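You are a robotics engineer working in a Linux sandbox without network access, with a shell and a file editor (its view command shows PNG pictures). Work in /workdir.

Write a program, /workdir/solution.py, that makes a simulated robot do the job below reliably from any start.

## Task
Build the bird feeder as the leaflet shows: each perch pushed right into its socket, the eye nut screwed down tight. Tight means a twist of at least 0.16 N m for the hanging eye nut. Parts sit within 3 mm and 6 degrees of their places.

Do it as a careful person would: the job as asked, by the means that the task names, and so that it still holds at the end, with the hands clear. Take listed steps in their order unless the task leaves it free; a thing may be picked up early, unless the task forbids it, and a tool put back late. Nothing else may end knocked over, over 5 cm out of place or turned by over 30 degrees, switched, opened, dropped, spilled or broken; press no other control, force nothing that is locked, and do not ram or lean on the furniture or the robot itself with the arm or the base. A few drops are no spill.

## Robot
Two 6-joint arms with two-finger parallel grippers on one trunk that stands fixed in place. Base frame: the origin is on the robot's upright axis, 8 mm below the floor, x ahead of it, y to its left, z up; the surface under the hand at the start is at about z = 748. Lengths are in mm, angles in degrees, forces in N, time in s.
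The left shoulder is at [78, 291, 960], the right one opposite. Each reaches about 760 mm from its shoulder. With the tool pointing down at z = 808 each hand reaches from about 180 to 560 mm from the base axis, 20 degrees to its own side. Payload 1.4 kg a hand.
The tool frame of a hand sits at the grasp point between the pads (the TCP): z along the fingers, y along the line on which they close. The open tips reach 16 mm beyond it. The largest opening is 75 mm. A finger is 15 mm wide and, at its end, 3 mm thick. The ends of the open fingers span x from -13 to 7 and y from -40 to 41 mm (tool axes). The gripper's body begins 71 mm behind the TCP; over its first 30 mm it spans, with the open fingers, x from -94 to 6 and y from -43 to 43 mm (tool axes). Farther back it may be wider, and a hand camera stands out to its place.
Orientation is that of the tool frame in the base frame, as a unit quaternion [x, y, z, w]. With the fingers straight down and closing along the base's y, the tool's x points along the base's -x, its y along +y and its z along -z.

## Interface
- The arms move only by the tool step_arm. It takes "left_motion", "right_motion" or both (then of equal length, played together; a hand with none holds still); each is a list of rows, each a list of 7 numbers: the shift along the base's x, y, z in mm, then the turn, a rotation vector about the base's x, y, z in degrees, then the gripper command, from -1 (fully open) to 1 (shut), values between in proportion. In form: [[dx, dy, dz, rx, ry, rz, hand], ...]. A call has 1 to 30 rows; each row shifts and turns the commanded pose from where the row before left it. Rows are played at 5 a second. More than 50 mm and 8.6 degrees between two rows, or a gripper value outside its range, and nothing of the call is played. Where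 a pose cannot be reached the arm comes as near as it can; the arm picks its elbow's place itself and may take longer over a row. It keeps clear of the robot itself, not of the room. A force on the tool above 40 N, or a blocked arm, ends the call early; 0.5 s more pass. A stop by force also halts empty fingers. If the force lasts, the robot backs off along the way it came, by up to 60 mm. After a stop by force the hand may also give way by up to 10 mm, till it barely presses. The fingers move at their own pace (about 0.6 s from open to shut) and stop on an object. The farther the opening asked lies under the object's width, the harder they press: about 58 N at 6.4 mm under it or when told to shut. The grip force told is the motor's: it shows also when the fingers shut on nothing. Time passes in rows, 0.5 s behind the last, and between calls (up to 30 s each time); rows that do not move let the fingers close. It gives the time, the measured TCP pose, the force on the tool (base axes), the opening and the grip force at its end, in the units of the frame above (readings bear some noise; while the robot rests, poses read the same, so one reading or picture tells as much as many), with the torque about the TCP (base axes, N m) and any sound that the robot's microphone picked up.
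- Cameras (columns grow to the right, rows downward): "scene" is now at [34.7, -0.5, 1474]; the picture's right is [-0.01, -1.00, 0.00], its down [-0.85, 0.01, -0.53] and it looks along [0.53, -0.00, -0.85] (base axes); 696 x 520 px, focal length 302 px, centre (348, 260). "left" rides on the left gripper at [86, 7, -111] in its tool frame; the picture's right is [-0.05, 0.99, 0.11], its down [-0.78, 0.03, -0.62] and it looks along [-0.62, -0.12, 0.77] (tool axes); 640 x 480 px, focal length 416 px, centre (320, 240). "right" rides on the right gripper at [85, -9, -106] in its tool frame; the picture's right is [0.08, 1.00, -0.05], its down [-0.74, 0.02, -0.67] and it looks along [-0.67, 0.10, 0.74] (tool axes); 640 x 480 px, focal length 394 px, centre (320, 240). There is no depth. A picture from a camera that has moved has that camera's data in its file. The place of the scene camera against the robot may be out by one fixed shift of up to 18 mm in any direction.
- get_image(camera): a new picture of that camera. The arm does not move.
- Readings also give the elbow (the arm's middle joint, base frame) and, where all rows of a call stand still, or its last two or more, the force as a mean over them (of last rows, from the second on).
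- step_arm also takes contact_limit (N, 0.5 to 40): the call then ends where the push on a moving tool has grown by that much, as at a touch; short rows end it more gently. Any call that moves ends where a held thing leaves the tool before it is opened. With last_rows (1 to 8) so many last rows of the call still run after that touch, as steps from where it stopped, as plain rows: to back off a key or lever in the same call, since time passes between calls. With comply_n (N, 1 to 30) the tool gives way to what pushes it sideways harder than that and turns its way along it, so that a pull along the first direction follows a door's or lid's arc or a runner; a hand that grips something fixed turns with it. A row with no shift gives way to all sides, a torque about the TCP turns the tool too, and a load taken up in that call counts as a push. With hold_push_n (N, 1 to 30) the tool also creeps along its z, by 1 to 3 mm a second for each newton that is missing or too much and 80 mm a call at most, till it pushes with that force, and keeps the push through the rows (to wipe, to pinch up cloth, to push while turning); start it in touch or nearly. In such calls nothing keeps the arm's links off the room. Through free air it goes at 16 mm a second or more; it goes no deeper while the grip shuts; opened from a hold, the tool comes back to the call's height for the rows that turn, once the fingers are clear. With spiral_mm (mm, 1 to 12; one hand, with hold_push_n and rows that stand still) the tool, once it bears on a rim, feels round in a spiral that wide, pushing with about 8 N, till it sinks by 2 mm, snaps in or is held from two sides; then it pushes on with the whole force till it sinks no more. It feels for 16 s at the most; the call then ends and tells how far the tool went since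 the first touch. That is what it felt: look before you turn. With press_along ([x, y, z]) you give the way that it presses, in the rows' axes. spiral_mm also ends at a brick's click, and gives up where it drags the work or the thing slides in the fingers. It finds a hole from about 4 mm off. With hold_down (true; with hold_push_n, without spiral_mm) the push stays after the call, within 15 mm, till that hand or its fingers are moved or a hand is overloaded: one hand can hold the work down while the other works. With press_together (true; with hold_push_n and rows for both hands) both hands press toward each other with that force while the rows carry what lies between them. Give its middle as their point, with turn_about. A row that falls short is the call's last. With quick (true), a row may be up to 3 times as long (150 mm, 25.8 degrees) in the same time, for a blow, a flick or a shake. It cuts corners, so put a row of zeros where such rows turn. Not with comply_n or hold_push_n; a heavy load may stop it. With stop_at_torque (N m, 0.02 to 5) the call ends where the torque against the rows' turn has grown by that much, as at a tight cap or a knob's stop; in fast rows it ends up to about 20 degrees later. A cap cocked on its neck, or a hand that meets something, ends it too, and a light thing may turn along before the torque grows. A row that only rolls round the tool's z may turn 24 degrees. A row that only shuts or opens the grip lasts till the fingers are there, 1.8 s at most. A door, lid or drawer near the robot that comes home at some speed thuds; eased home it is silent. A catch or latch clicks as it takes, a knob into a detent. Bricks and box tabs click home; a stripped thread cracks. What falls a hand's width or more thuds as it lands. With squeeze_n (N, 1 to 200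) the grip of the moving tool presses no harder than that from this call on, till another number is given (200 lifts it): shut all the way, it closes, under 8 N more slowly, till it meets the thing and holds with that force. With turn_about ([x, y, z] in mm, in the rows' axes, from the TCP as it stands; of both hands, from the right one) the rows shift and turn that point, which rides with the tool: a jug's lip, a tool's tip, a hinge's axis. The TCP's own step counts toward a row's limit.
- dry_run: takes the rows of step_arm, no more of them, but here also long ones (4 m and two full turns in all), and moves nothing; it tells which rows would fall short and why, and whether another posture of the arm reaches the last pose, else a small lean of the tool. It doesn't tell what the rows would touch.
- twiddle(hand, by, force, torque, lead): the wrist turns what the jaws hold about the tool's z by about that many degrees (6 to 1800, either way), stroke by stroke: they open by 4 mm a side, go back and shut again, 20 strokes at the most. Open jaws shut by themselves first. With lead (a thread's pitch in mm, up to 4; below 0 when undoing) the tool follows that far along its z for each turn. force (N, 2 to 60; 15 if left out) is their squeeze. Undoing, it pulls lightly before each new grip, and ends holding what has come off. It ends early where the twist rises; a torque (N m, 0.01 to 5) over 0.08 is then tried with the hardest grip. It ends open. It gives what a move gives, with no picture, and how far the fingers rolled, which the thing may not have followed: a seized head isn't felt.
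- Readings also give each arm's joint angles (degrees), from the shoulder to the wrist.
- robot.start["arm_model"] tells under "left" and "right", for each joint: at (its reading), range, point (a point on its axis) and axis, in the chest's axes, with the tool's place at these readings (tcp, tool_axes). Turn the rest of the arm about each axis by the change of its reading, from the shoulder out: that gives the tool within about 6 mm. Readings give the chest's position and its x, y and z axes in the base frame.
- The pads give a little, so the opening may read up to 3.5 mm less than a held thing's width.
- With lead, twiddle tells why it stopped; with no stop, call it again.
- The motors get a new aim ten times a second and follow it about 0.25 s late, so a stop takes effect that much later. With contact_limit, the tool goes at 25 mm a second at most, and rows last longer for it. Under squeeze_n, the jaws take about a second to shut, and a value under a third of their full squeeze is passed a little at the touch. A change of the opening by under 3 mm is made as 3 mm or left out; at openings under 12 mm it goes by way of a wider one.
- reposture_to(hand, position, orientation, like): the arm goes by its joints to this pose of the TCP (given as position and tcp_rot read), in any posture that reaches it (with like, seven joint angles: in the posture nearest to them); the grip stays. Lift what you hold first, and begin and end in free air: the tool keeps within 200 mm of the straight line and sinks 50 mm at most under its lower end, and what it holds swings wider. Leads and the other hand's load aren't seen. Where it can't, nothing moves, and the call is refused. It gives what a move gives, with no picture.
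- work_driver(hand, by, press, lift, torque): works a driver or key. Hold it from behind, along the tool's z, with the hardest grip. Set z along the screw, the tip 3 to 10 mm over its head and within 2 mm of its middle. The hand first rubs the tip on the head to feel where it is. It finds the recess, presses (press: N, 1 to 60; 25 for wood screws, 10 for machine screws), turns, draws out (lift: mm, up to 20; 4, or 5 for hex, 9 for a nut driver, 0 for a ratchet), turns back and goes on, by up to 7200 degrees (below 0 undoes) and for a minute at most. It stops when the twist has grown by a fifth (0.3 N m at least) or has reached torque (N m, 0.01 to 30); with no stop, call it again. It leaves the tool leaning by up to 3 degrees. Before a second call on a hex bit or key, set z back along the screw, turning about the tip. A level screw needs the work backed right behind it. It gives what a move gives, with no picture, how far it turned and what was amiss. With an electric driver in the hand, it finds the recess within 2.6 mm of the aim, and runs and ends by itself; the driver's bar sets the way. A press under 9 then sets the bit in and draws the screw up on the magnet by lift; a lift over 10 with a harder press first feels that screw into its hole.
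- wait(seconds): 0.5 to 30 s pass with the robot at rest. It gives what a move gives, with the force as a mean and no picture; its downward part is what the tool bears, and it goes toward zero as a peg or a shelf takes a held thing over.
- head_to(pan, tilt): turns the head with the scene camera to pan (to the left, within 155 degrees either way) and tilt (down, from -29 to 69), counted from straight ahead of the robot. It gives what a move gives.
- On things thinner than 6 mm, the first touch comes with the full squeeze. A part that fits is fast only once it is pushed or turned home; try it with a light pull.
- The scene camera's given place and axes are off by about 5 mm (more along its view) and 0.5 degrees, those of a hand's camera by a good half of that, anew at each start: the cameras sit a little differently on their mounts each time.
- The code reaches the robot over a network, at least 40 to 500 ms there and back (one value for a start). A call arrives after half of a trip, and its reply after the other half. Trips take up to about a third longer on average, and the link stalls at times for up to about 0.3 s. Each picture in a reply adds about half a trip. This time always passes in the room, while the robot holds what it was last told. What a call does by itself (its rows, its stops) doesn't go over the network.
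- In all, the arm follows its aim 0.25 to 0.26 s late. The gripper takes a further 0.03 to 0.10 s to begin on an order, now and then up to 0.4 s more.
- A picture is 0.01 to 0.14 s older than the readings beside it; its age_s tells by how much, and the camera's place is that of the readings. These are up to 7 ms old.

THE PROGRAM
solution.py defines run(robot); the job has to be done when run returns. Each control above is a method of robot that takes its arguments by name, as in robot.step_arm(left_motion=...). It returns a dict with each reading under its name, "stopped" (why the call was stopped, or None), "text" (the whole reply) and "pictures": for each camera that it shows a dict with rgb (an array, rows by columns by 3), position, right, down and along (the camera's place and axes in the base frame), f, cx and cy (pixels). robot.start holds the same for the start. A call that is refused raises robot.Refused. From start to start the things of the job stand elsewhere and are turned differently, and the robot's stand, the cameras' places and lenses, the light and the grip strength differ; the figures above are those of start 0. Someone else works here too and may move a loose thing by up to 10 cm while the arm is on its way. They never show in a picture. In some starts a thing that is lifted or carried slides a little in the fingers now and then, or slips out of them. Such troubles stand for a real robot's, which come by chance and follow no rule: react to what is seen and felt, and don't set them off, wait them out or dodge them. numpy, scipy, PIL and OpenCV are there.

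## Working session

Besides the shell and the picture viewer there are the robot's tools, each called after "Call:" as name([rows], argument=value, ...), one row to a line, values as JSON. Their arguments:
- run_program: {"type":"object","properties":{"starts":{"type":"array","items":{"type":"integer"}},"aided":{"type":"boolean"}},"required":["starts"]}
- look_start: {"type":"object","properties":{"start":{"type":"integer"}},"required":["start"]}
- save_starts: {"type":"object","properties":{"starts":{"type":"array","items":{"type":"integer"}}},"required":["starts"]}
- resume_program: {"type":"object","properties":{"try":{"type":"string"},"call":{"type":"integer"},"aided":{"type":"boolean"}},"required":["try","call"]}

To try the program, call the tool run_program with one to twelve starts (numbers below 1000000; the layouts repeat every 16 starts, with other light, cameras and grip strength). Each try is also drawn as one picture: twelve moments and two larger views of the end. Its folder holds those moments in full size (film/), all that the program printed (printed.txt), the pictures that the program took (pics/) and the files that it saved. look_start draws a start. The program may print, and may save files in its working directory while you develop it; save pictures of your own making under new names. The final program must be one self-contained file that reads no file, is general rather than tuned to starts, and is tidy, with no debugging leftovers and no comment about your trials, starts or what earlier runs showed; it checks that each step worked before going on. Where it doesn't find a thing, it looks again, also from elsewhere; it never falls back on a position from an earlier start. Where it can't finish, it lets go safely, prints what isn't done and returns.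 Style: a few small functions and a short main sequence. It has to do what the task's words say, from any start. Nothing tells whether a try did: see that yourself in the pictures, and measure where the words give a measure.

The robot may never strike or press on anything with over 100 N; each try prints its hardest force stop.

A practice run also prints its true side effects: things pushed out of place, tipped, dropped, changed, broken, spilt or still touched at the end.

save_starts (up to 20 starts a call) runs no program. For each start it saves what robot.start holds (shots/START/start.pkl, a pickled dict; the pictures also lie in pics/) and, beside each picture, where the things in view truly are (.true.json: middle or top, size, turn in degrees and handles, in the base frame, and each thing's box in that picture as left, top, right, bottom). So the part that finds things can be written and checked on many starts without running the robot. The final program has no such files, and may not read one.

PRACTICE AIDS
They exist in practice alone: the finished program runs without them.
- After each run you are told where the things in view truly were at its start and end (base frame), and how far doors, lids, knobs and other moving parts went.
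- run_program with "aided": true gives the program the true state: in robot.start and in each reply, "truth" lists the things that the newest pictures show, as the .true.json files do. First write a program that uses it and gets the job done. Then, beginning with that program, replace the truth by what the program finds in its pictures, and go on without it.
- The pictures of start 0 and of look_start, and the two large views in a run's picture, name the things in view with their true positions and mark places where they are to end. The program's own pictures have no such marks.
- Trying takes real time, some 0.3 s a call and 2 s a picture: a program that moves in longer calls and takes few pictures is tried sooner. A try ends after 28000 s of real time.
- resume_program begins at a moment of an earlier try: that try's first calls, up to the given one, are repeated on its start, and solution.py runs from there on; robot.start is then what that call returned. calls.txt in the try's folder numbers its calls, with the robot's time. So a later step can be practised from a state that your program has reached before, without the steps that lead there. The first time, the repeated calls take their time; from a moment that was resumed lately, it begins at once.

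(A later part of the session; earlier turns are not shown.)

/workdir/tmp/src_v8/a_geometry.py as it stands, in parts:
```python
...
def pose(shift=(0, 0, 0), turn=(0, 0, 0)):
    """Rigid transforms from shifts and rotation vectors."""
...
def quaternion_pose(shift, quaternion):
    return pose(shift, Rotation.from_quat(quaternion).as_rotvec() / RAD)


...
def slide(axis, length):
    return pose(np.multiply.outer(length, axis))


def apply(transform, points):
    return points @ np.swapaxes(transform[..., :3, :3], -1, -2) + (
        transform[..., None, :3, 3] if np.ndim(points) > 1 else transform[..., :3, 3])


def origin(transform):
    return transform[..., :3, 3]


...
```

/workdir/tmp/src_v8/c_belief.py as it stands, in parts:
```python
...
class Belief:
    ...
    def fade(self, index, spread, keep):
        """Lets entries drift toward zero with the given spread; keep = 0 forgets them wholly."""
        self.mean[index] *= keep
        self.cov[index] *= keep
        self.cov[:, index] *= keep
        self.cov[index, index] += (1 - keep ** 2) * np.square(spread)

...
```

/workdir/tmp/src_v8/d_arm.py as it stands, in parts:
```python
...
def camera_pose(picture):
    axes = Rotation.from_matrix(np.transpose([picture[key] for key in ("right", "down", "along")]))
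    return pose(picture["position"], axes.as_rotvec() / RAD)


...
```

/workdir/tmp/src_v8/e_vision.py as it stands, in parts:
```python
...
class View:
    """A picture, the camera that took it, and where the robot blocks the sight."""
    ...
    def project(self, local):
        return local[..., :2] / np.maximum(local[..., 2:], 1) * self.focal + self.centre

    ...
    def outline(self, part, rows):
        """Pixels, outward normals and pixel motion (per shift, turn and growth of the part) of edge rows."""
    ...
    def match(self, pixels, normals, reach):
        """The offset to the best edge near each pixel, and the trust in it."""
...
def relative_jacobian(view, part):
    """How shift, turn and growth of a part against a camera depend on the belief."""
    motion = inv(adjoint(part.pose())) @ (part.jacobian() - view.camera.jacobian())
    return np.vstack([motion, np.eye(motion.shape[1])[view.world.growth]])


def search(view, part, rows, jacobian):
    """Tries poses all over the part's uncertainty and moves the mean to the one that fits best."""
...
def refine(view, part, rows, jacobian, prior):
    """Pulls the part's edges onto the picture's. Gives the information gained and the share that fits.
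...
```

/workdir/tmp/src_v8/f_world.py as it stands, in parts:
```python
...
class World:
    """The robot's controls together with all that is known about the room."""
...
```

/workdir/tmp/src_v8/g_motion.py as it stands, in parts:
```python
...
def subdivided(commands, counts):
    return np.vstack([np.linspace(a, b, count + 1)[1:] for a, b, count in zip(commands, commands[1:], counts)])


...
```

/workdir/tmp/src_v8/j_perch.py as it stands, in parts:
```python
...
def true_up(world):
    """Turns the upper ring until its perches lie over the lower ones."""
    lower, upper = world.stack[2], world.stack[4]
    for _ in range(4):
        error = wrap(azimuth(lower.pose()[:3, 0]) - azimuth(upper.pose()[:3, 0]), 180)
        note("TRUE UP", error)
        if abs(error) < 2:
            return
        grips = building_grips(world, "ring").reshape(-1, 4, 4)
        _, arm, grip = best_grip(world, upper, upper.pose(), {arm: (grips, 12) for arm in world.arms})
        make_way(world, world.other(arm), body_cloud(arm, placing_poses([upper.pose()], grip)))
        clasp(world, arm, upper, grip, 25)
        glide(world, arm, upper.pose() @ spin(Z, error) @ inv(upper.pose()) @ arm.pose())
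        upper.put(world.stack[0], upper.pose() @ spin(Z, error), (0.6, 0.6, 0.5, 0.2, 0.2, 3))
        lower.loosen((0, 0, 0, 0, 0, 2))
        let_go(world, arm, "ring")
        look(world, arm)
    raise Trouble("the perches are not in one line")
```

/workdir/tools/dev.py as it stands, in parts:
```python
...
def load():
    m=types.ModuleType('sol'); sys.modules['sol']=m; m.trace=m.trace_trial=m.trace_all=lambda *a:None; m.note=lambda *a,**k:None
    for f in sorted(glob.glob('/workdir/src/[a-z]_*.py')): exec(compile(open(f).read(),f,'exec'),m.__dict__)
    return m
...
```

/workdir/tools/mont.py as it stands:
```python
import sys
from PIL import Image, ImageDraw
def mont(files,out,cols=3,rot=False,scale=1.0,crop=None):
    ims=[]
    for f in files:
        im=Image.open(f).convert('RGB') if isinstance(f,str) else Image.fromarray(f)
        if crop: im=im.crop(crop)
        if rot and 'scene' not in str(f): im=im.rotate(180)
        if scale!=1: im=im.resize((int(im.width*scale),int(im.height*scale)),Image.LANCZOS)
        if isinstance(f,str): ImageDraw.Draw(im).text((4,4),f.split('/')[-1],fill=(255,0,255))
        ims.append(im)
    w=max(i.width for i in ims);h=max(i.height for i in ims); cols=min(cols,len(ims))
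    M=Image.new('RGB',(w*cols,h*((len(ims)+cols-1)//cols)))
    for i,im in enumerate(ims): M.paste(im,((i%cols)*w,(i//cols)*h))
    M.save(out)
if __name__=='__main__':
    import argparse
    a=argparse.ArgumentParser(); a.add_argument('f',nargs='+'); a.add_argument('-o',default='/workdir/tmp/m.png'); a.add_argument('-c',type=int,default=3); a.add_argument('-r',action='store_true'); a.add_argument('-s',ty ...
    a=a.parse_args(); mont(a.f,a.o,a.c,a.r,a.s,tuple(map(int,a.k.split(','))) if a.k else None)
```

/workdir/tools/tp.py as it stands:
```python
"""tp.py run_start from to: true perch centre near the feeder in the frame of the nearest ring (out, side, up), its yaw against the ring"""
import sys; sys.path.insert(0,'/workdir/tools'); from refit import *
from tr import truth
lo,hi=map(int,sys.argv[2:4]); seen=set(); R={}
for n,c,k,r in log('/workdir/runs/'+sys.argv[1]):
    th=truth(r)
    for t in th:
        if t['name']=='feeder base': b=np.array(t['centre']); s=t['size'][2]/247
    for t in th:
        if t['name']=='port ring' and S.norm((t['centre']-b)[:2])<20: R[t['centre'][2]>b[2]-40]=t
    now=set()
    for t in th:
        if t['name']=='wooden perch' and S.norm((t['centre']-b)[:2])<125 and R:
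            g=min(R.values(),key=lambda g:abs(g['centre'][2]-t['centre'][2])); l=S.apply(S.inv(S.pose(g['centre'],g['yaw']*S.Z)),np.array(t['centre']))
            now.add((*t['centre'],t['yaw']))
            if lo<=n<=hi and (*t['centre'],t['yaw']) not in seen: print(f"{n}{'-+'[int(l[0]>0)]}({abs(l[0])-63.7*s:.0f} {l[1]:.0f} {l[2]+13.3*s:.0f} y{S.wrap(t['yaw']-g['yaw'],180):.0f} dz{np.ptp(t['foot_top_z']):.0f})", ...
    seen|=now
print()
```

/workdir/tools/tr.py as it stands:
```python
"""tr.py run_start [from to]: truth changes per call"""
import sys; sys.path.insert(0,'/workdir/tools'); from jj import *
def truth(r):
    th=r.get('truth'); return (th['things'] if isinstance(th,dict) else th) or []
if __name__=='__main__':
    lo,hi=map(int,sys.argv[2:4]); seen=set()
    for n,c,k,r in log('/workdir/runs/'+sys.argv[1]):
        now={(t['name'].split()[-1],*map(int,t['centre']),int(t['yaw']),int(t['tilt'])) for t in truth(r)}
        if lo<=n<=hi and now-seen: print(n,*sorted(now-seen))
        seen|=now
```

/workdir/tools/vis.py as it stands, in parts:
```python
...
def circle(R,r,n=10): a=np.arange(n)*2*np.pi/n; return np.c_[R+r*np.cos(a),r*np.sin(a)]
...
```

View /workdir/tmp/m.png

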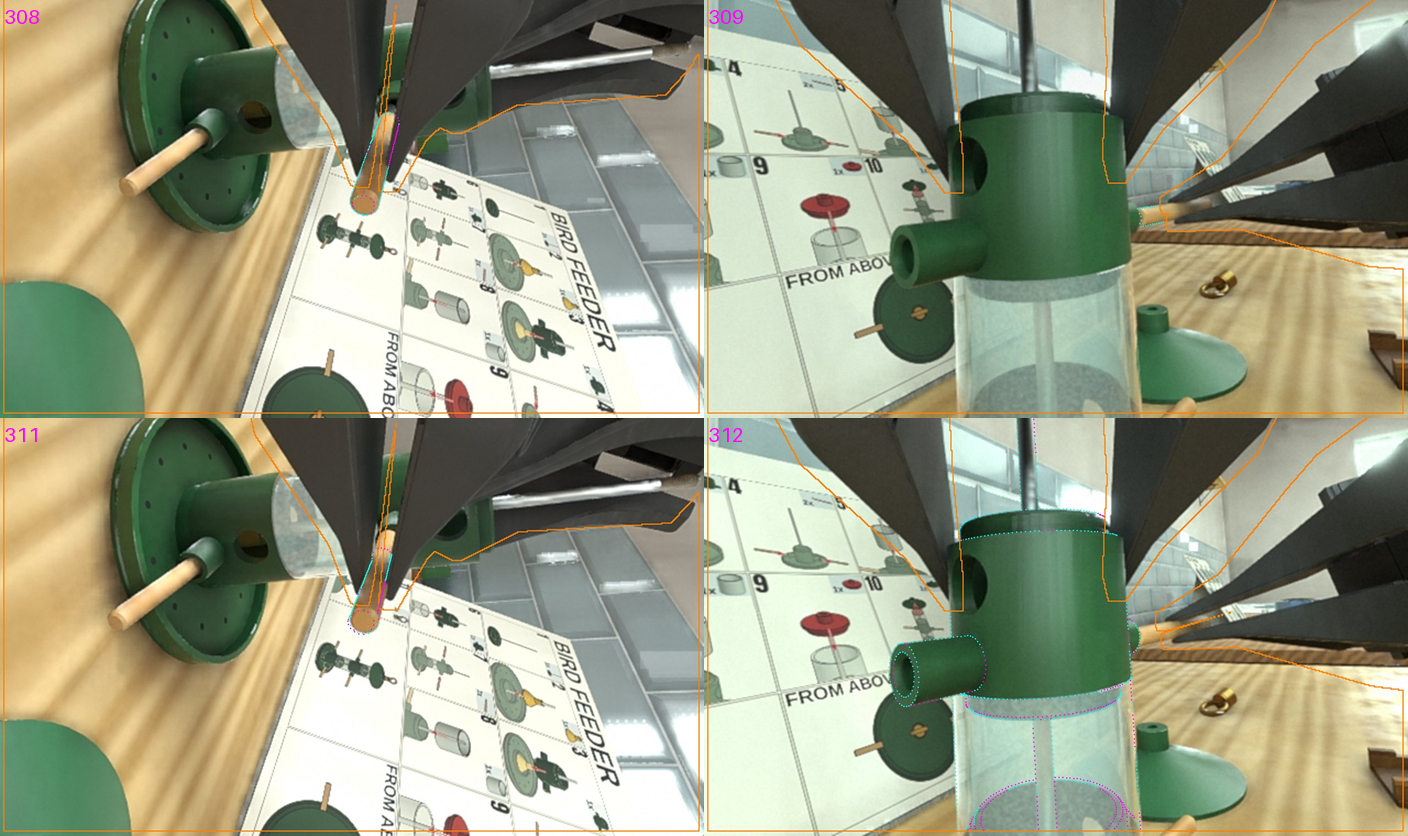

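```bash
cd /workdir
cat > tmp/fg.py <<'E'
import sys; sys.path.insert(0,'/workdir/tools'); from refit import *
from mont import mont
ims=[]
for st,name in ((0,'left'),(0,'right'),(5,'left'),(5,'right')):
    s=pickle.load(open(f'/workdir/shots/{st}/start.pkl','rb')); p=s['pictures'][name]
    M=S.inv(S.quaternion_pose(s[name+'_position'],s[name+'_tcp_rot']))@S.camera_pose(p); k=2
    im=cv2.resize((255*(p['rgb']/255)**.6).astype(np.uint8),None,fx=k,fy=k,interpolation=cv2.INTER_CUBIC)
    for side in(1,-1):
        for h in S.FINGER:
            c=S.apply(S.inv(M)@np.diag([1,side,1,1])@S.slide(S.Y,37.5),h.corners); u=(c[:,:2]/c[:,2:]*p['f']+(p['cx'],p['cy']))*k
            for q in u: cv2.circle(im,tuple(q.astype(int)),2,(255,0,0),-1)
    ims.append(im[::-1,::-1][60:760,190:1090]); print(S.origin(M),p['f'])
mont(ims,'tmp/m.png',2)
E
python tmp/fg.py
```

```text
[  86.45    5.85 -110.71] 415.8
[  85.13   -9.32 -107.2 ] 393.8
[  85.39    9.34 -104.6 ] 390.9
[  78.77  -12.52 -108.05] 355.1
```

View /workdir/tmp/m.png

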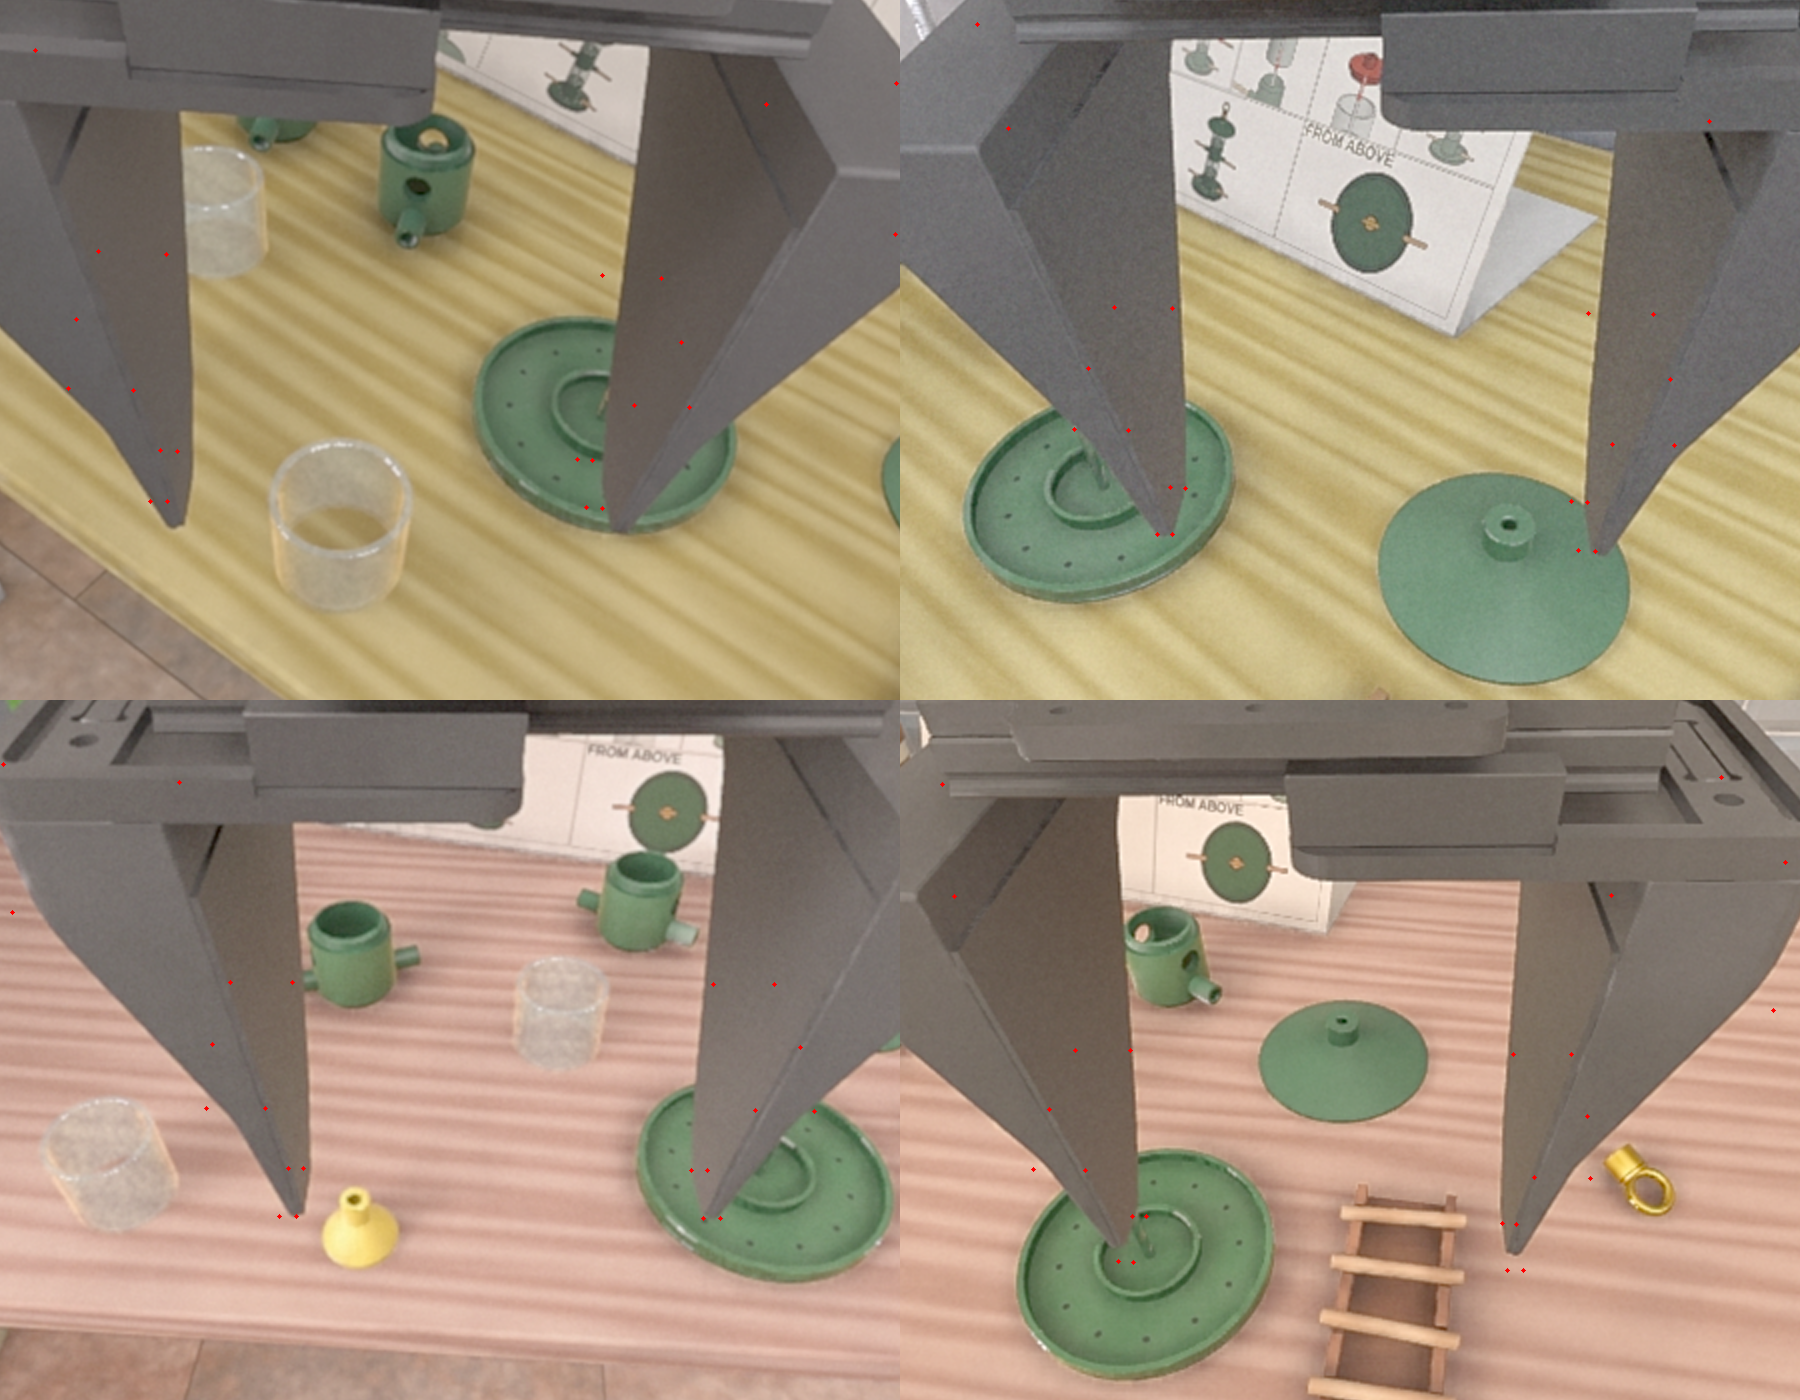

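```bash
cd /workdir && cat > tmp/fg2.py <<'E'
import sys,types; sys.path.insert(0,'/workdir/tools'); from refit import *
from scipy.optimize import least_squares
from mont import mont
V=np.array([(-45,0,-42),(-8,0,13),(-4,0,16),(4,0,16),(5,2,15.5),(6,5.5,-3),(6,19,-38.)]); C=[24,3,6,2,12,14]
free=[(0,2),(1,0),(2,0),(3,0),(4,0),(4,1),(5,1),(5,2),(6,1)]
def rows_of(V,half=37.5):
    p=S.subdivided(V,C)+half*S.Y; r=np.c_[p,np.gradient(p,axis=0),p-p.mean(0),np.ones(len(p))]
    return np.vstack([r,r*(1,-1,1,1,-1,1,1,-1,1,1)])
starts=[pickle.load(open(f,'rb')) for f in sorted(glob.glob('/workdir/shots/*/start.pkl'))]
half=37.5
for it in range(5):
    D=[]; rows=rows_of(V,half); sh=[]
    for s in starts:
        w=S.World(types.SimpleNamespace(start=s)); w.belief.fade([w.growth],[0],0)
        for a in w.arms:
            v=S.View(w,s['pictures'][a.name],a.camera); j=types.SimpleNamespace(kind='perch',pose=a.pose,shape=a.pose,jacobian=a.jacobian)
            J=S.relative_jacobian(v,j); prior=w.belief.mean; S.search(v,j,rows,J); info,share=S.refine(v,j,rows,J,prior)
            px,n,_=v.outline(j,rows); o,t=v.match(px,n,5 if it<2 else 2); sh.append(share)
            D.append((v,a.camera_mount,w.belief.mean[a.camera.index].copy(),px+n*o[:,None],n,t*(share>.5),px))
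    def res(x):
        U=V.copy()
        for k,f in enumerate(free): U[f]+=x[k]
        P=rows_of(U,half+x[len(free)])[:,:3]; out=[x[:len(free)+1]/3]
        for (v,M,e0,q,n,t,_),e in zip(D,x[len(free)+1:].reshape(-1,6)):
            u=v.project(S.apply(S.inv(M@S.pose(*(e0+e).reshape(2,3))),P)); out+=[((u-q)*n).sum(1)*t,(e0+e)/(2.5,2.5,3.5,.3,.3,.3)]
        return np.concatenate(out)
    r=least_squares(res,np.zeros(len(free)+1+6*len(D)),loss='soft_l1',max_nfev=6)
    for k,f in enumerate(free): V[f]+=r.x[k]
    half+=r.x[len(free)]; E=np.array([d[2] for d in D])
    print(it,V.round(1).tolist(),round(half,2),np.sort(sh)[[0,1,2,5,22]],'mean',E.mean(0),'sd',E.std(0))
ims=[]
for i in np.argsort(sh)[[0,1,10,30]]:
    v=D[i][0]; im=cv2.resize(v.rgb,None,fx=2,fy=2,interpolation=cv2.INTER_CUBIC)
    for q in D[i][-1]: cv2.circle(im,tuple(np.rint((q+.5)*2-.5).astype(int)),1,(0,255,255),-1)
    ims.append(im[::-1,::-1][350:700,290:990])
mont(ims,'tmp/m.png',2)
E
OMP_NUM_THREADS=1 python tmp/fg2.py
```

```text
0 [[-45.0, 0.0, -37.5], [-11.2, 0.0, 13.0], [-5.6, 0.0, 16.0], [3.3, 0.0, 16.0], [4.9, 2.3, 15.5], [6.0, 7.3, -14.1], [6.0, 17.0, -38.0]] 37.64 [0.63 0.64 0.64 0.68 0.71] mean [ 0.83 -2.12  2.47 -0.79  0.   -0.  ] sd [1.8  1.99 3.34 0.24 0.14 0.31]
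1 [[-45.0, 0.0, -35.6], [-12.7, 0.0, 13.0], [-6.7, 0.0, 16.0], [2.3, 0.0, 16.0], [3.6, 2.4, 15.5], [6.0, 6.1, -15.3], [6.0, 15.7, -38.0]] 38.27 [0.88 0.91 0.92 0.93 0.96] mean [ 0.79  1.24  2.02  0.09  0.01 -0.  ] sd [1.88 1.98 3.39 0.14 0.12 0.2 ]
2 [[-45.0, 0.0, -35.3], [-12.8, 0.0, 13.0], [-6.9, 0.0, 16.0], [2.3, 0.0, 16.0], [3.6, 2.5, 15.5], [6.0, 6.2, -15.4], [6.0, 15.6, -38.0]] 38.27 [0.91 0.92 0.93 0.94 0.97] mean [ 0.76  2.05  0.73 -0.06  0.02 -0.  ] sd [1.78 1.96 3.42 0.16 0.14 0.22]
3 [[-45.0, 0.0, -35.3], [-12.8, 0.0, 13.0], [-6.9, 0.0, 16.0], [2.3, 0.0, 16.0], [3.5, 2.6, 15.5], [6.0, 6.2, -15.4], [6.0, 15.6, -38.0]] 38.27 [0.89 0.9  0.91 0.94 0.97] mean [ 0.76  2.19  0.67 -0.02  0.02 -0.  ] sd [1.78 1.97 3.43 0.17 0.14 0.21]
4 [[-45.0, 0.0, -35.3], [-12.8, 0.0, 13.0], [-6.9, 0.0, 16.0], [2.3, 0.0, 16.0], [3.5, 2.6, 15.5], [6.0, 6.2, -15.4], [6.0, 15.6, -38.0]] 38.27 [0.9  0.91 0.91 0.94 0.97] mean [ 0.76  2.19  0.66 -0.02  0.02 -0.  ] sd [1.78 1.97 3.43 0.17 0.14 0.21]
```

View /workdir/tmp/m.png

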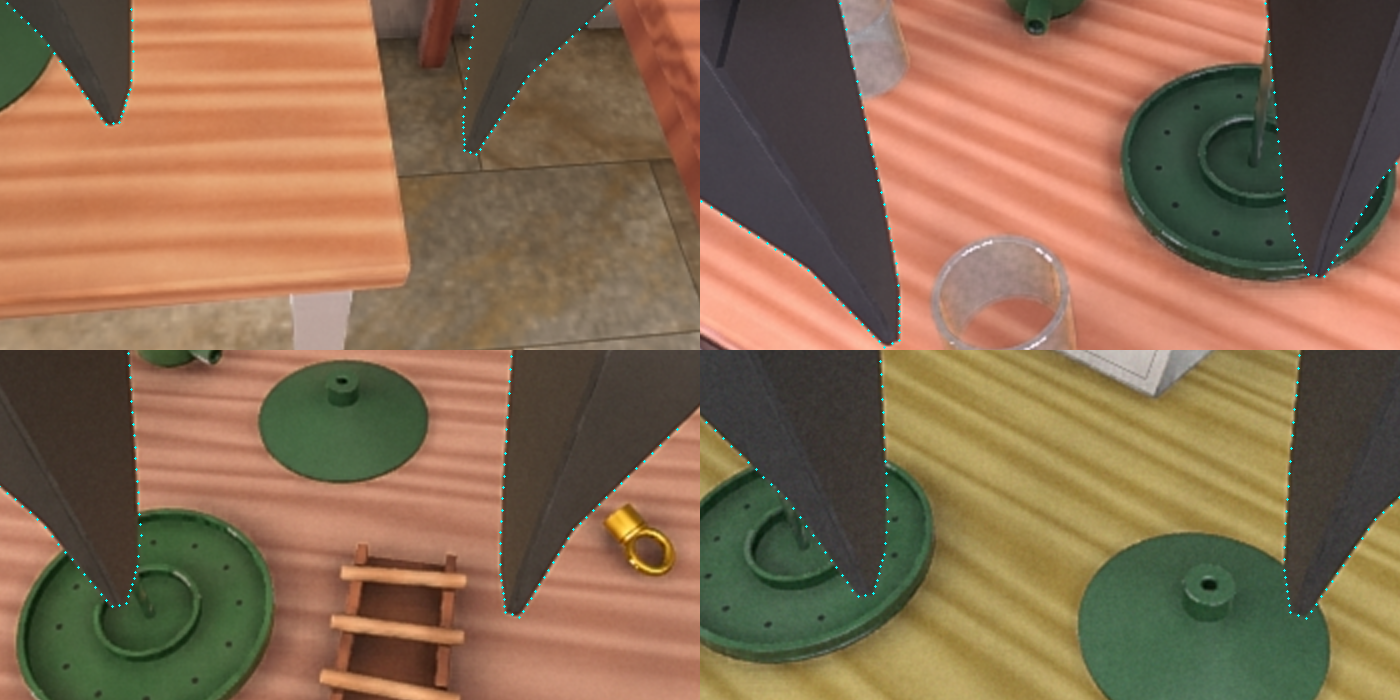

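```bash
cd /workdir && python - <<'E'
s=open('tmp/fg2.py').read()
s=s.replace("V=np.array([(-45,0,-42),(-8,0,13),(-4,0,16),(4,0,16),(5,2,15.5),(6,5.5,-3),(6,19,-38.)])","V=np.array([(-42,0,-35),(-10,0,13),(-4.2,0,16),(5,0,16),(6.2,2.6,15.5),(7,6.5,-14),(7,16.5,-38.)])")
s=s.replace("free=[(0,2),(1,0),(2,0),(3,0),(4,0),(4,1),(5,1),(5,2),(6,1)]","free=[(0,1),(0,2),(1,0),(2,0),(4,1),(5,0),(5,1),(5,2),(6,0),(6,1)]").replace("half=37.5\nfor","half=38\nfor").replace("half+x[len(free)]","half").replace("half+=r.x[len(free)]; ","").replace("range(5)","range(4)")
open('tmp/fg2.py','w').write(s)
E
OMP_NUM_THREADS=1 python tmp/fg2.py
```

```text
0 [[-42.0, 1.7, -23.1], [-9.9, 0.0, 13.0], [-4.2, 0.0, 16.0], [5.0, 0.0, 16.0], [6.2, 2.5, 15.5], [6.0, 7.6, -11.7], [5.9, 18.7, -38.0]] 38 [0.86 0.89 0.9  0.91 0.94] mean [ 0.76  1.61  0.11  0.44  0.02 -0.02] sd [1.9  2.01 3.4  0.14 0.13 0.2 ]
1 [[-42.0, 1.6, -24.0], [-9.8, 0.0, 13.0], [-4.1, 0.0, 16.0], [5.0, 0.0, 16.0], [6.2, 2.5, 15.5], [5.7, 7.8, -11.4], [5.7, 19.0, -38.0]] 38 [0.9  0.93 0.93 0.98 0.98] mean [ 0.76 -0.04  0.13 -0.01  0.02 -0.01] sd [1.71 2.07 3.43 0.14 0.15 0.15]
2 [[-42.0, 1.6, -23.7], [-9.8, 0.0, 13.0], [-4.2, 0.0, 16.0], [5.0, 0.0, 16.0], [6.2, 2.6, 15.5], [5.7, 7.9, -11.5], [5.6, 19.1, -38.0]] 38 [0.91 0.93 0.95 0.97 0.99] mean [ 0.78 -0.04  0.1  -0.01  0.01 -0.01] sd [1.76 2.08 3.43 0.14 0.11 0.15]
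3 [[-42.0, 1.6, -23.9], [-9.8, 0.0, 13.0], [-4.2, 0.0, 16.0], [5.0, 0.0, 16.0], [6.2, 2.6, 15.5], [5.7, 7.9, -11.5], [5.7, 19.0, -38.0]] 38 [0.9  0.93 0.94 0.98 0.99] mean [ 0.79  0.03  0.02  0.02  0.01 -0.01] sd [1.76 2.09 3.43 0.13 0.11 0.15]
```

```bash
cd /workdir && wc -l src/*.py && cat src/a_geometry.py src/b_shapes.py src/c_belief.py
```

```text
   106 src/a_geometry.py
   129 src/b_shapes.py
    96 src/c_belief.py
   161 src/d_arm.py
   194 src/e_vision.py
    91 src/f_world.py
   283 src/g_motion.py
   308 src/h_handling.py
    89 src/i_stack.py
   208 src/j_perch.py
    91 src/k_nut.py
   182 src/l_detect.py
    59 src/m_survey.py
    68 src/z_main.py
  2065 total
"""Builds the bird feeder: cone, ring, perches, tube, ring, perches, tube, lid, roof, eye nut.

One Kalman filter holds the errors of both arms and the cameras together with the poses of all
parts. It is fed by fitting the parts' outlines to the pictures. All planning is done in the
true frame and turned into the arms' own readings at the last moment. Units: mm, degrees, N.
"""
from collections import namedtuple
from contextlib import suppress

import cv2
import numpy as np
from scipy.linalg import block_diag
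from scipy.spatial import ConvexHull, cKDTree
from scipy.spatial.transform import Rotation

X, Y, Z = np.eye(3)
RAD = np.pi / 180
inv, norm = np.linalg.inv, np.linalg.norm


class Trouble(Exception):
    """A step that did not work and cannot be made good where it was noticed."""


# ---------------------------------------------------------------- geometry

def pose(shift=(0, 0, 0), turn=(0, 0, 0)):
    """Rigid transforms from shifts and rotation vectors."""
    shift, turn = np.broadcast_arrays(np.asarray(shift, float), np.asarray(turn, float))
    result = np.zeros(shift.shape[:-1] + (4, 4))
    matrices = Rotation.from_rotvec(turn.reshape(-1, 3) * RAD).as_matrix()
    result[..., :3, :3] = matrices.reshape(turn.shape + (3,))
    result[..., :3, 3] = shift
    result[..., 3, 3] = 1
    return result


def quaternion_pose(shift, quaternion):
    return pose(shift, Rotation.from_quat(quaternion).as_rotvec() / RAD)


def spin(axis, angle):
    return pose(turn=np.multiply.outer(angle, axis))


def slide(axis, length):
    return pose(np.multiply.outer(length, axis))


def apply(transform, points):
    return points @ np.swapaxes(transform[..., :3, :3], -1, -2) + (
        transform[..., None, :3, 3] if np.ndim(points) > 1 else transform[..., :3, 3])


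def origin(transform):
    return transform[..., :3, 3]


def difference(goal, start):
    """Shift and rotation vector, in base axes, that lead from one pose to another."""
    turn = Rotation.from_matrix(goal[..., :3, :3] @ np.swapaxes(start[..., :3, :3], -1, -2))
    return np.concatenate([origin(goal) - origin(start), turn.as_rotvec() / RAD], -1)


def nudged(start, step):
    """The inverse of difference."""
    result = spin(1, step[..., 3:]) @ start
    result[..., :3, 3] = origin(start) + step[..., :3]
    return result


def adjoint(frame):
    """Maps a small motion in a frame's own axes to a twist about the base origin."""
    axes = frame[:3, :3]
    return np.block([[axes, np.cross(origin(frame), axes.T).T * RAD], [0 * axes, axes * RAD]])


def azimuth(vector):
    return np.arctan2(vector[..., 1], vector[..., 0]) / RAD


def wrap(angle, period=360):
    return (angle + period / 2) % period - period / 2


def unit(vectors):
    return vectors / (norm(vectors, axis=-1, keepdims=True) + 1e-12)


def grid(*ranges):
    return [values.ravel() for values in np.meshgrid(*ranges, indexing="ij")]


def box(*ranges):
    return np.array(grid(*ranges), float).T


def thinned(points, step):
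    return points[np.unique(np.rint(points / step), axis=0, return_index=True)[1]]


def aimed(heading, pitch):
    """Tool orientation with level jaws, leaning forward from straight down by pitch."""
    return spin(Z, heading) @ spin(Y, 180 - np.asarray(pitch, float))


# ---------------------------------------------------------------- shapes

class Solid:
    """A body of revolution, given by its (radius, height) outline."""

    def __init__(self, outline, frame=np.eye(4)):
        self.outline, self.frame = np.array(outline, float), frame
        self.low, (self.radius, self.high) = self.outline[:, 1].min() - 1, self.outline.max(0) + 1
        section = np.zeros((int(4 * (self.high - self.low)) + 2, int(4 * self.radius) + 2), np.uint8)
        cv2.fillPoly(section, [np.rint(4 * (self.outline - (0, self.low))).astype(np.int32)], 1)
        self.section = cv2.erode(section, np.ones((3, 3), np.uint8))

    def revolve(self, planar, angles):
        """(radius, height) vectors turned to the given angles, in the part's axes."""
        radius, height, angles = np.broadcast_arrays(*np.transpose(planar), angles)
        return np.c_[radius * np.cos(angles), radius * np.sin(angles), height] @ self.frame[:3, :3].T

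    def cloud(self, step=9):
        """Points all over the surface."""
        points = []
        for a, b in zip(self.outline, np.roll(self.outline, -1, 0)):
            for corner in np.linspace(a, b, int(norm(b - a) / step) + 1, endpoint=False):
                count = int(2 * np.pi * corner[0] / step) + 3
                points.append(self.revolve(corner, np.arange(count) * 2 * np.pi / count))
        return np.vstack(points) + origin(self.frame)

    def hides(self, points, eye):
        """Which of the points this solid hides from the eye."""
        points, eye = apply(inv(self.frame), points), apply(inv(self.frame), eye)
        rays = unit(eye - points) + 1e-9
        a, b = (rays[:, :2] ** 2).sum(1), (points[:, :2] * rays[:, :2]).sum(1)
        root = np.sqrt(np.maximum(b * b - a * ((points[:, :2] ** 2).sum(1) - self.radius ** 2), 0))
        caps = np.sort((np.array([self.low, self.high]) - points[:, 2:]) / rays[:, 2:])
        near = np.maximum(np.maximum((-b - root) / a, caps[:, 0]), 0.3)
        far = np.minimum(np.minimum((-b + root) / a, caps[:, 1]), norm(eye - points, axis=1))
        hit = far > near
        depths = near[hit, None] + (far - near)[hit, None] * np.linspace(0, 1, 60) ** 1.5
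        samples = points[hit, None] + depths[..., None] * rays[hit, None]
        rows = np.rint(4 * (samples[..., 2] - self.low)).astype(int)
        hit[hit] = self.section[rows, np.rint(4 * norm(samples[..., :2], axis=2)).astype(int)].any(1)
        return hit

    def edges(self, eye, step):
        """Rows of point, tangent, outward normal and 1 (silhouette) or 0 (crease) seen from the eye."""
        eye = apply(inv(self.frame), eye)
        reach, bearing = np.hypot(*eye[:2]) + 1e-9, np.arctan2(eye[1], eye[0])
        sides = np.roll(self.outline, -1, 0) - self.outline
        normals = unit(sides[:, ::-1] * (1, -1))
        rows = []
        for i, (radius, height) in enumerate(self.outline):
            angles = np.linspace(0, 2 * np.pi, max(12, int(2 * np.pi * radius / step)), endpoint=False)
            before, after = (n[0] * (reach * np.cos(angles - bearing) - radius) + n[1] * (eye[2] - height) > 0
                             for n in (normals[i - 1], normals[i]))
            silhouette = (before != after) & (sides[i - 1] @ normals[i] > 0)
            keep = (silhouette | before & after & (normals[i - 1] @ normals[i] < 0.8)) & (radius > 0)
            rows.append(np.c_[self.revolve((radius, height), angles), self.revolve((1, 0), angles + np.pi / 2),
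                              self.revolve(normals[i - 1] + normals[i], angles), silhouette][keep])
            graze = (radius - normals[i, 1] * (eye[2] - height) / max(normals[i, 0], 1e-6)) / reach
            count = int(norm(sides[i]) / step + 0.7)
            if normals[i, 0] > 0.05 and abs(graze) < 1 and count:
                along = self.outline[i] + np.outer((np.arange(count) + 0.5) / count, sides[i])
                for angle in bearing + np.arccos(graze) * np.array([1, -1]):
                    angles = np.full(count, angle)
                    rows.append(np.c_[self.revolve(along, angles), self.revolve(unit(sides[i]), angles),
                                      self.revolve(normals[i], angles), np.ones(count)])
        rows = np.vstack(rows)
        rows[:, :3] += origin(self.frame)
        return rows


# The kit at nominal size; the true size is estimated as one common scale.
ROD_TOP, SOCKET_HEIGHT, SOCKET_MOUTH, SOCKET_FLOOR, PERCH_HALF, EYE_HEIGHT = 247, 15.7, 48, 30, 35, 28.5
SOCKET = [(0, 28.6), (7.7, 28.6), (7.7, SOCKET_MOUTH), (5.5, SOCKET_MOUTH), (4.2, 46.1),
          (4.2, SOCKET_FLOOR), (0, SOCKET_FLOOR)]
EYE = [(13 + 3.1 * np.cos(a), 3.1 * np.sin(a)) for a in np.arange(0, 360, 36) * RAD]
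SHAPES = {
    "base": [Solid([(0, 0), (68.8, 0), (69.7, 0.8), (69.7, 11.4), (65.9, 11.4), (65.9, 3.9), (28.7, 3.9),
                    (28.7, 10.9), (25.3, 10.9), (25.3, 3.9), (0, 3.9)]),
             Solid([(0, 3.9), (3, 3.9), (3, 229), (2.7, 229.5), (2.7, ROD_TOP), (0, ROD_TOP)])],
    "cone": [Solid([(3.6, 0), (20.5, 0), (20.5, 3), (7.4, 20), (7.4, 34.8), (3.6, 34.8)])],
    "ring": [Solid([(21.8, 0), (23.9, 0), (25, 1), (25, 6.6), (28.8, 6.6), (28.8, 50.8), (25, 50.8), (25, 56.4),
                    (23.9, 57.9), (21.8, 57.9)]),
             Solid(SOCKET, pose(SOCKET_HEIGHT * Z, 90 * Y)), Solid(SOCKET, pose(SOCKET_HEIGHT * Z, -90 * Y))],
    "tube": [Solid([(25.6, 0), (28.9, 0), (28.9, 49.5), (25.6, 49.5)])],
    "lid": [Solid([(3.4, 0), (23.3, 0), (24.1, 0.6), (24.1, 7.2), (28.8, 7.2), (28.8, 11.4), (8.8, 11.9),
                   (8.8, 23.7), (3.4, 23.7)])],
    "roof": [Solid([(3.5, 19.9), (57, 0), (59.9, 0), (59.9, 2.6), (11.3, 21.8), (11.3, 35.4), (3.5, 35.4)])],
    "perch": [Solid([(0, -PERCH_HALF), (3, -PERCH_HALF), (4, -33.3), (4, 33.3), (3, PERCH_HALF), (0, PERCH_HALF)],
                    spin(Y, 90))],
    "nut": [Solid([(2.8, 0), (9.8, 0), (9.8, 16.3), (0, 16.3), (0, 12), (2.8, 12)]),
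            Solid(EYE, pose(EYE_HEIGHT * Z, 90 * X))],
}
CLOUDS = {kind: thinned(np.vstack([solid.cloud() for solid in solids]), 5) for kind, solids in SHAPES.items()}


class Hull:
    """A convex piece of the robot, or of what it carries."""

    def __init__(self, *points):
        hull = ConvexHull(np.vstack(points))
        self.corners = hull.points[hull.vertices]
        self.planes = np.unique(hull.equations.round(3), axis=0).astype(np.float32)
        faces = hull.points[hull.simplices]
        self.cloud = thinned(np.linspace(faces, np.roll(faces, 1, 1), 16).reshape(-1, 3), 20)

    def distance(self, frames, points):
        """A lower bound on the distance to the points, for the piece in each of the frames."""
        reach = apply(frames, self.corners)
        near = points[((points > reach.min((0, 1)) - 60) & (points < reach.max((0, 1)) + 60)).all(1)]
        planes = self.planes @ inv(frames).astype(np.float32)
        gaps = planes @ np.c_[near, np.ones(len(near))].T.astype(np.float32)
        return gaps.max(1).min(1, initial=60)


LOADS = {kind: Hull(box(*np.transpose([cloud.min(0), cloud.max(0)])) * 1.03) for kind, cloud in CLOUDS.items()}
KNUCKLE = [(6, 0, -15), (6, 9, -15), (-24, 0, -15), (-24, 11, -15), (-8, 11, -15)]
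FINGER = [Hull(box((-6, 5), (0, 3), [16]), KNUCKLE),
          Hull(KNUCKLE, box([6], (0, 24), (-50, -66)), box((-60, -28), (0, 37), [-52]), box((-94, -28), (0, 37), [-66]))]
PALM = [Hull(box((-94, 6), (-43, 43), (-71, -101))), Hull(box((-78, -10), (-34, 34), (-101, -200)))]
LENS = Hull(box((-14, 14), (-14, 14), (-27, 2)))
BOOM = Hull(box([-15], (-12, 12), (-115, -140)), box([95], (-20, 20), (-120, -135)))
UPPER_ARM = Hull(box((-40, 40), (-45, 45), (80, 300)))
FOREARM = Hull(box((-95, 35), (-45, 45), (-35, 60)), box((-95, -25), (-45, 45), [280]))
WRIST = Hull(box((-65, 45), (-40, 40), (-30, 110)))
PLATFORM = np.vstack([box([165], np.arange(-470, 471, 20), np.arange(755, 896, 20)),
                      box([85, 105, 125, 145], np.arange(-470, 471, 20), [895]),
                      box([60], (-40, 0, 40), np.arange(910, 1400, 30))])


# ---------------------------------------------------------------- the estimate

class Belief:
    """Mean and covariance of everything that is uncertain."""

    def __init__(self, size=158):
        self.mean, self.cov, self.used = np.zeros(size), np.zeros((size, size)), 0

    def add(self, spread):
        index = np.arange(self.used, self.used + len(spread))
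        self.used += len(spread)
        self.fade(index, spread, 0)
        return index

    def fade(self, index, spread, keep):
        """Lets entries drift toward zero with the given spread; keep = 0 forgets them wholly."""
        self.mean[index] *= keep
        self.cov[index] *= keep
        self.cov[:, index] *= keep
        self.cov[index, index] += (1 - keep ** 2) * np.square(spread)

    def state(self):
        return self.mean.copy(), self.cov.copy()

    def restore(self, state):
        self.mean, self.cov = (entries.copy() for entries in state)

    def gain(self, jacobian, information):
        spread = jacobian @ self.cov @ jacobian.T
        return self.cov @ jacobian.T @ inv(np.eye(len(spread)) + information @ spread)

    def tighten(self, jacobian, information):
        self.cov -= self.gain(jacobian, information) @ information @ jacobian @ self.cov
        self.cov = (self.cov + self.cov.T) / 2

    def observe(self, jacobian, misfit, noise):
        information = np.diag(1 / np.square(noise))
        self.mean = self.mean + self.gain(jacobian, information) @ information @ misfit
        self.tighten(jacobian, information)


class Frame:
    """An uncertain pose that rides on its parent frame."""

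    def __init__(self, belief, parent, place, spread):
        self.belief, self.index = belief, belief.add(spread)
        self.put(parent, place, spread)

    def put(self, parent, place, spread):
        """Forgets what was known: the frame is now at about this place in the base frame."""
        self.parent, self.nominal = parent, inv(parent.pose()) @ place if parent else place
        self.belief.fade(self.index, spread, 0)

    def loosen(self, spread):
        self.belief.cov[self.index, self.index] += np.square(spread)

    def local(self):
        return self.nominal @ pose(*self.belief.mean[self.index].reshape(2, 3))

    def pose(self):
        return self.parent.pose() @ self.local() if self.parent else self.local()

    def jacobian(self):
        """The frame's twist for each entry of the belief."""
        result = self.parent.jacobian() if self.parent else np.zeros((6, len(self.belief.mean)))
        result[:, self.index] = adjoint(self.pose())
        return result


class Part(Frame):
    def __init__(self, world, kind, place, spread):
        super().__init__(world.belief, world.table, place, spread)
        self.kind, self.world = kind, world

    def shape(self):
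        """The transform from the nominal shape to the base frame."""
        return self.pose() @ np.diag([self.world.scale] * 3 + [1])

    def point(self, *local):
        return apply(self.shape(), np.array(local, float))

    def cloud(self):
        return apply(self.shape(), CLOUDS[self.kind])

    def scatter(self, shift, turn=0):
        """Adds the doubt that the part has shifted along the table and, if that shows, turned on it."""
        up = np.outer(self.pose()[2, :3], self.pose()[2, :3])
        turn *= self.kind in ("ring", "perch") or up[2, 2] < 0.98
        self.belief.cov[np.ix_(self.index, self.index)] += block_diag(shift ** 2 * (np.eye(3) - up), turn ** 2 * up)

    def lay(self, place, doubt):
        """The part now lies on the table at about this place."""
        self.put(self.world.table, place, {"nut": (1, 1, 1, 3, 3, 3), "perch": (0, 0, 1.5, 0, 4, 0)}.get(self.kind, [0.03] * 6))
        self.scatter(doubt, 2 * doubt)
```

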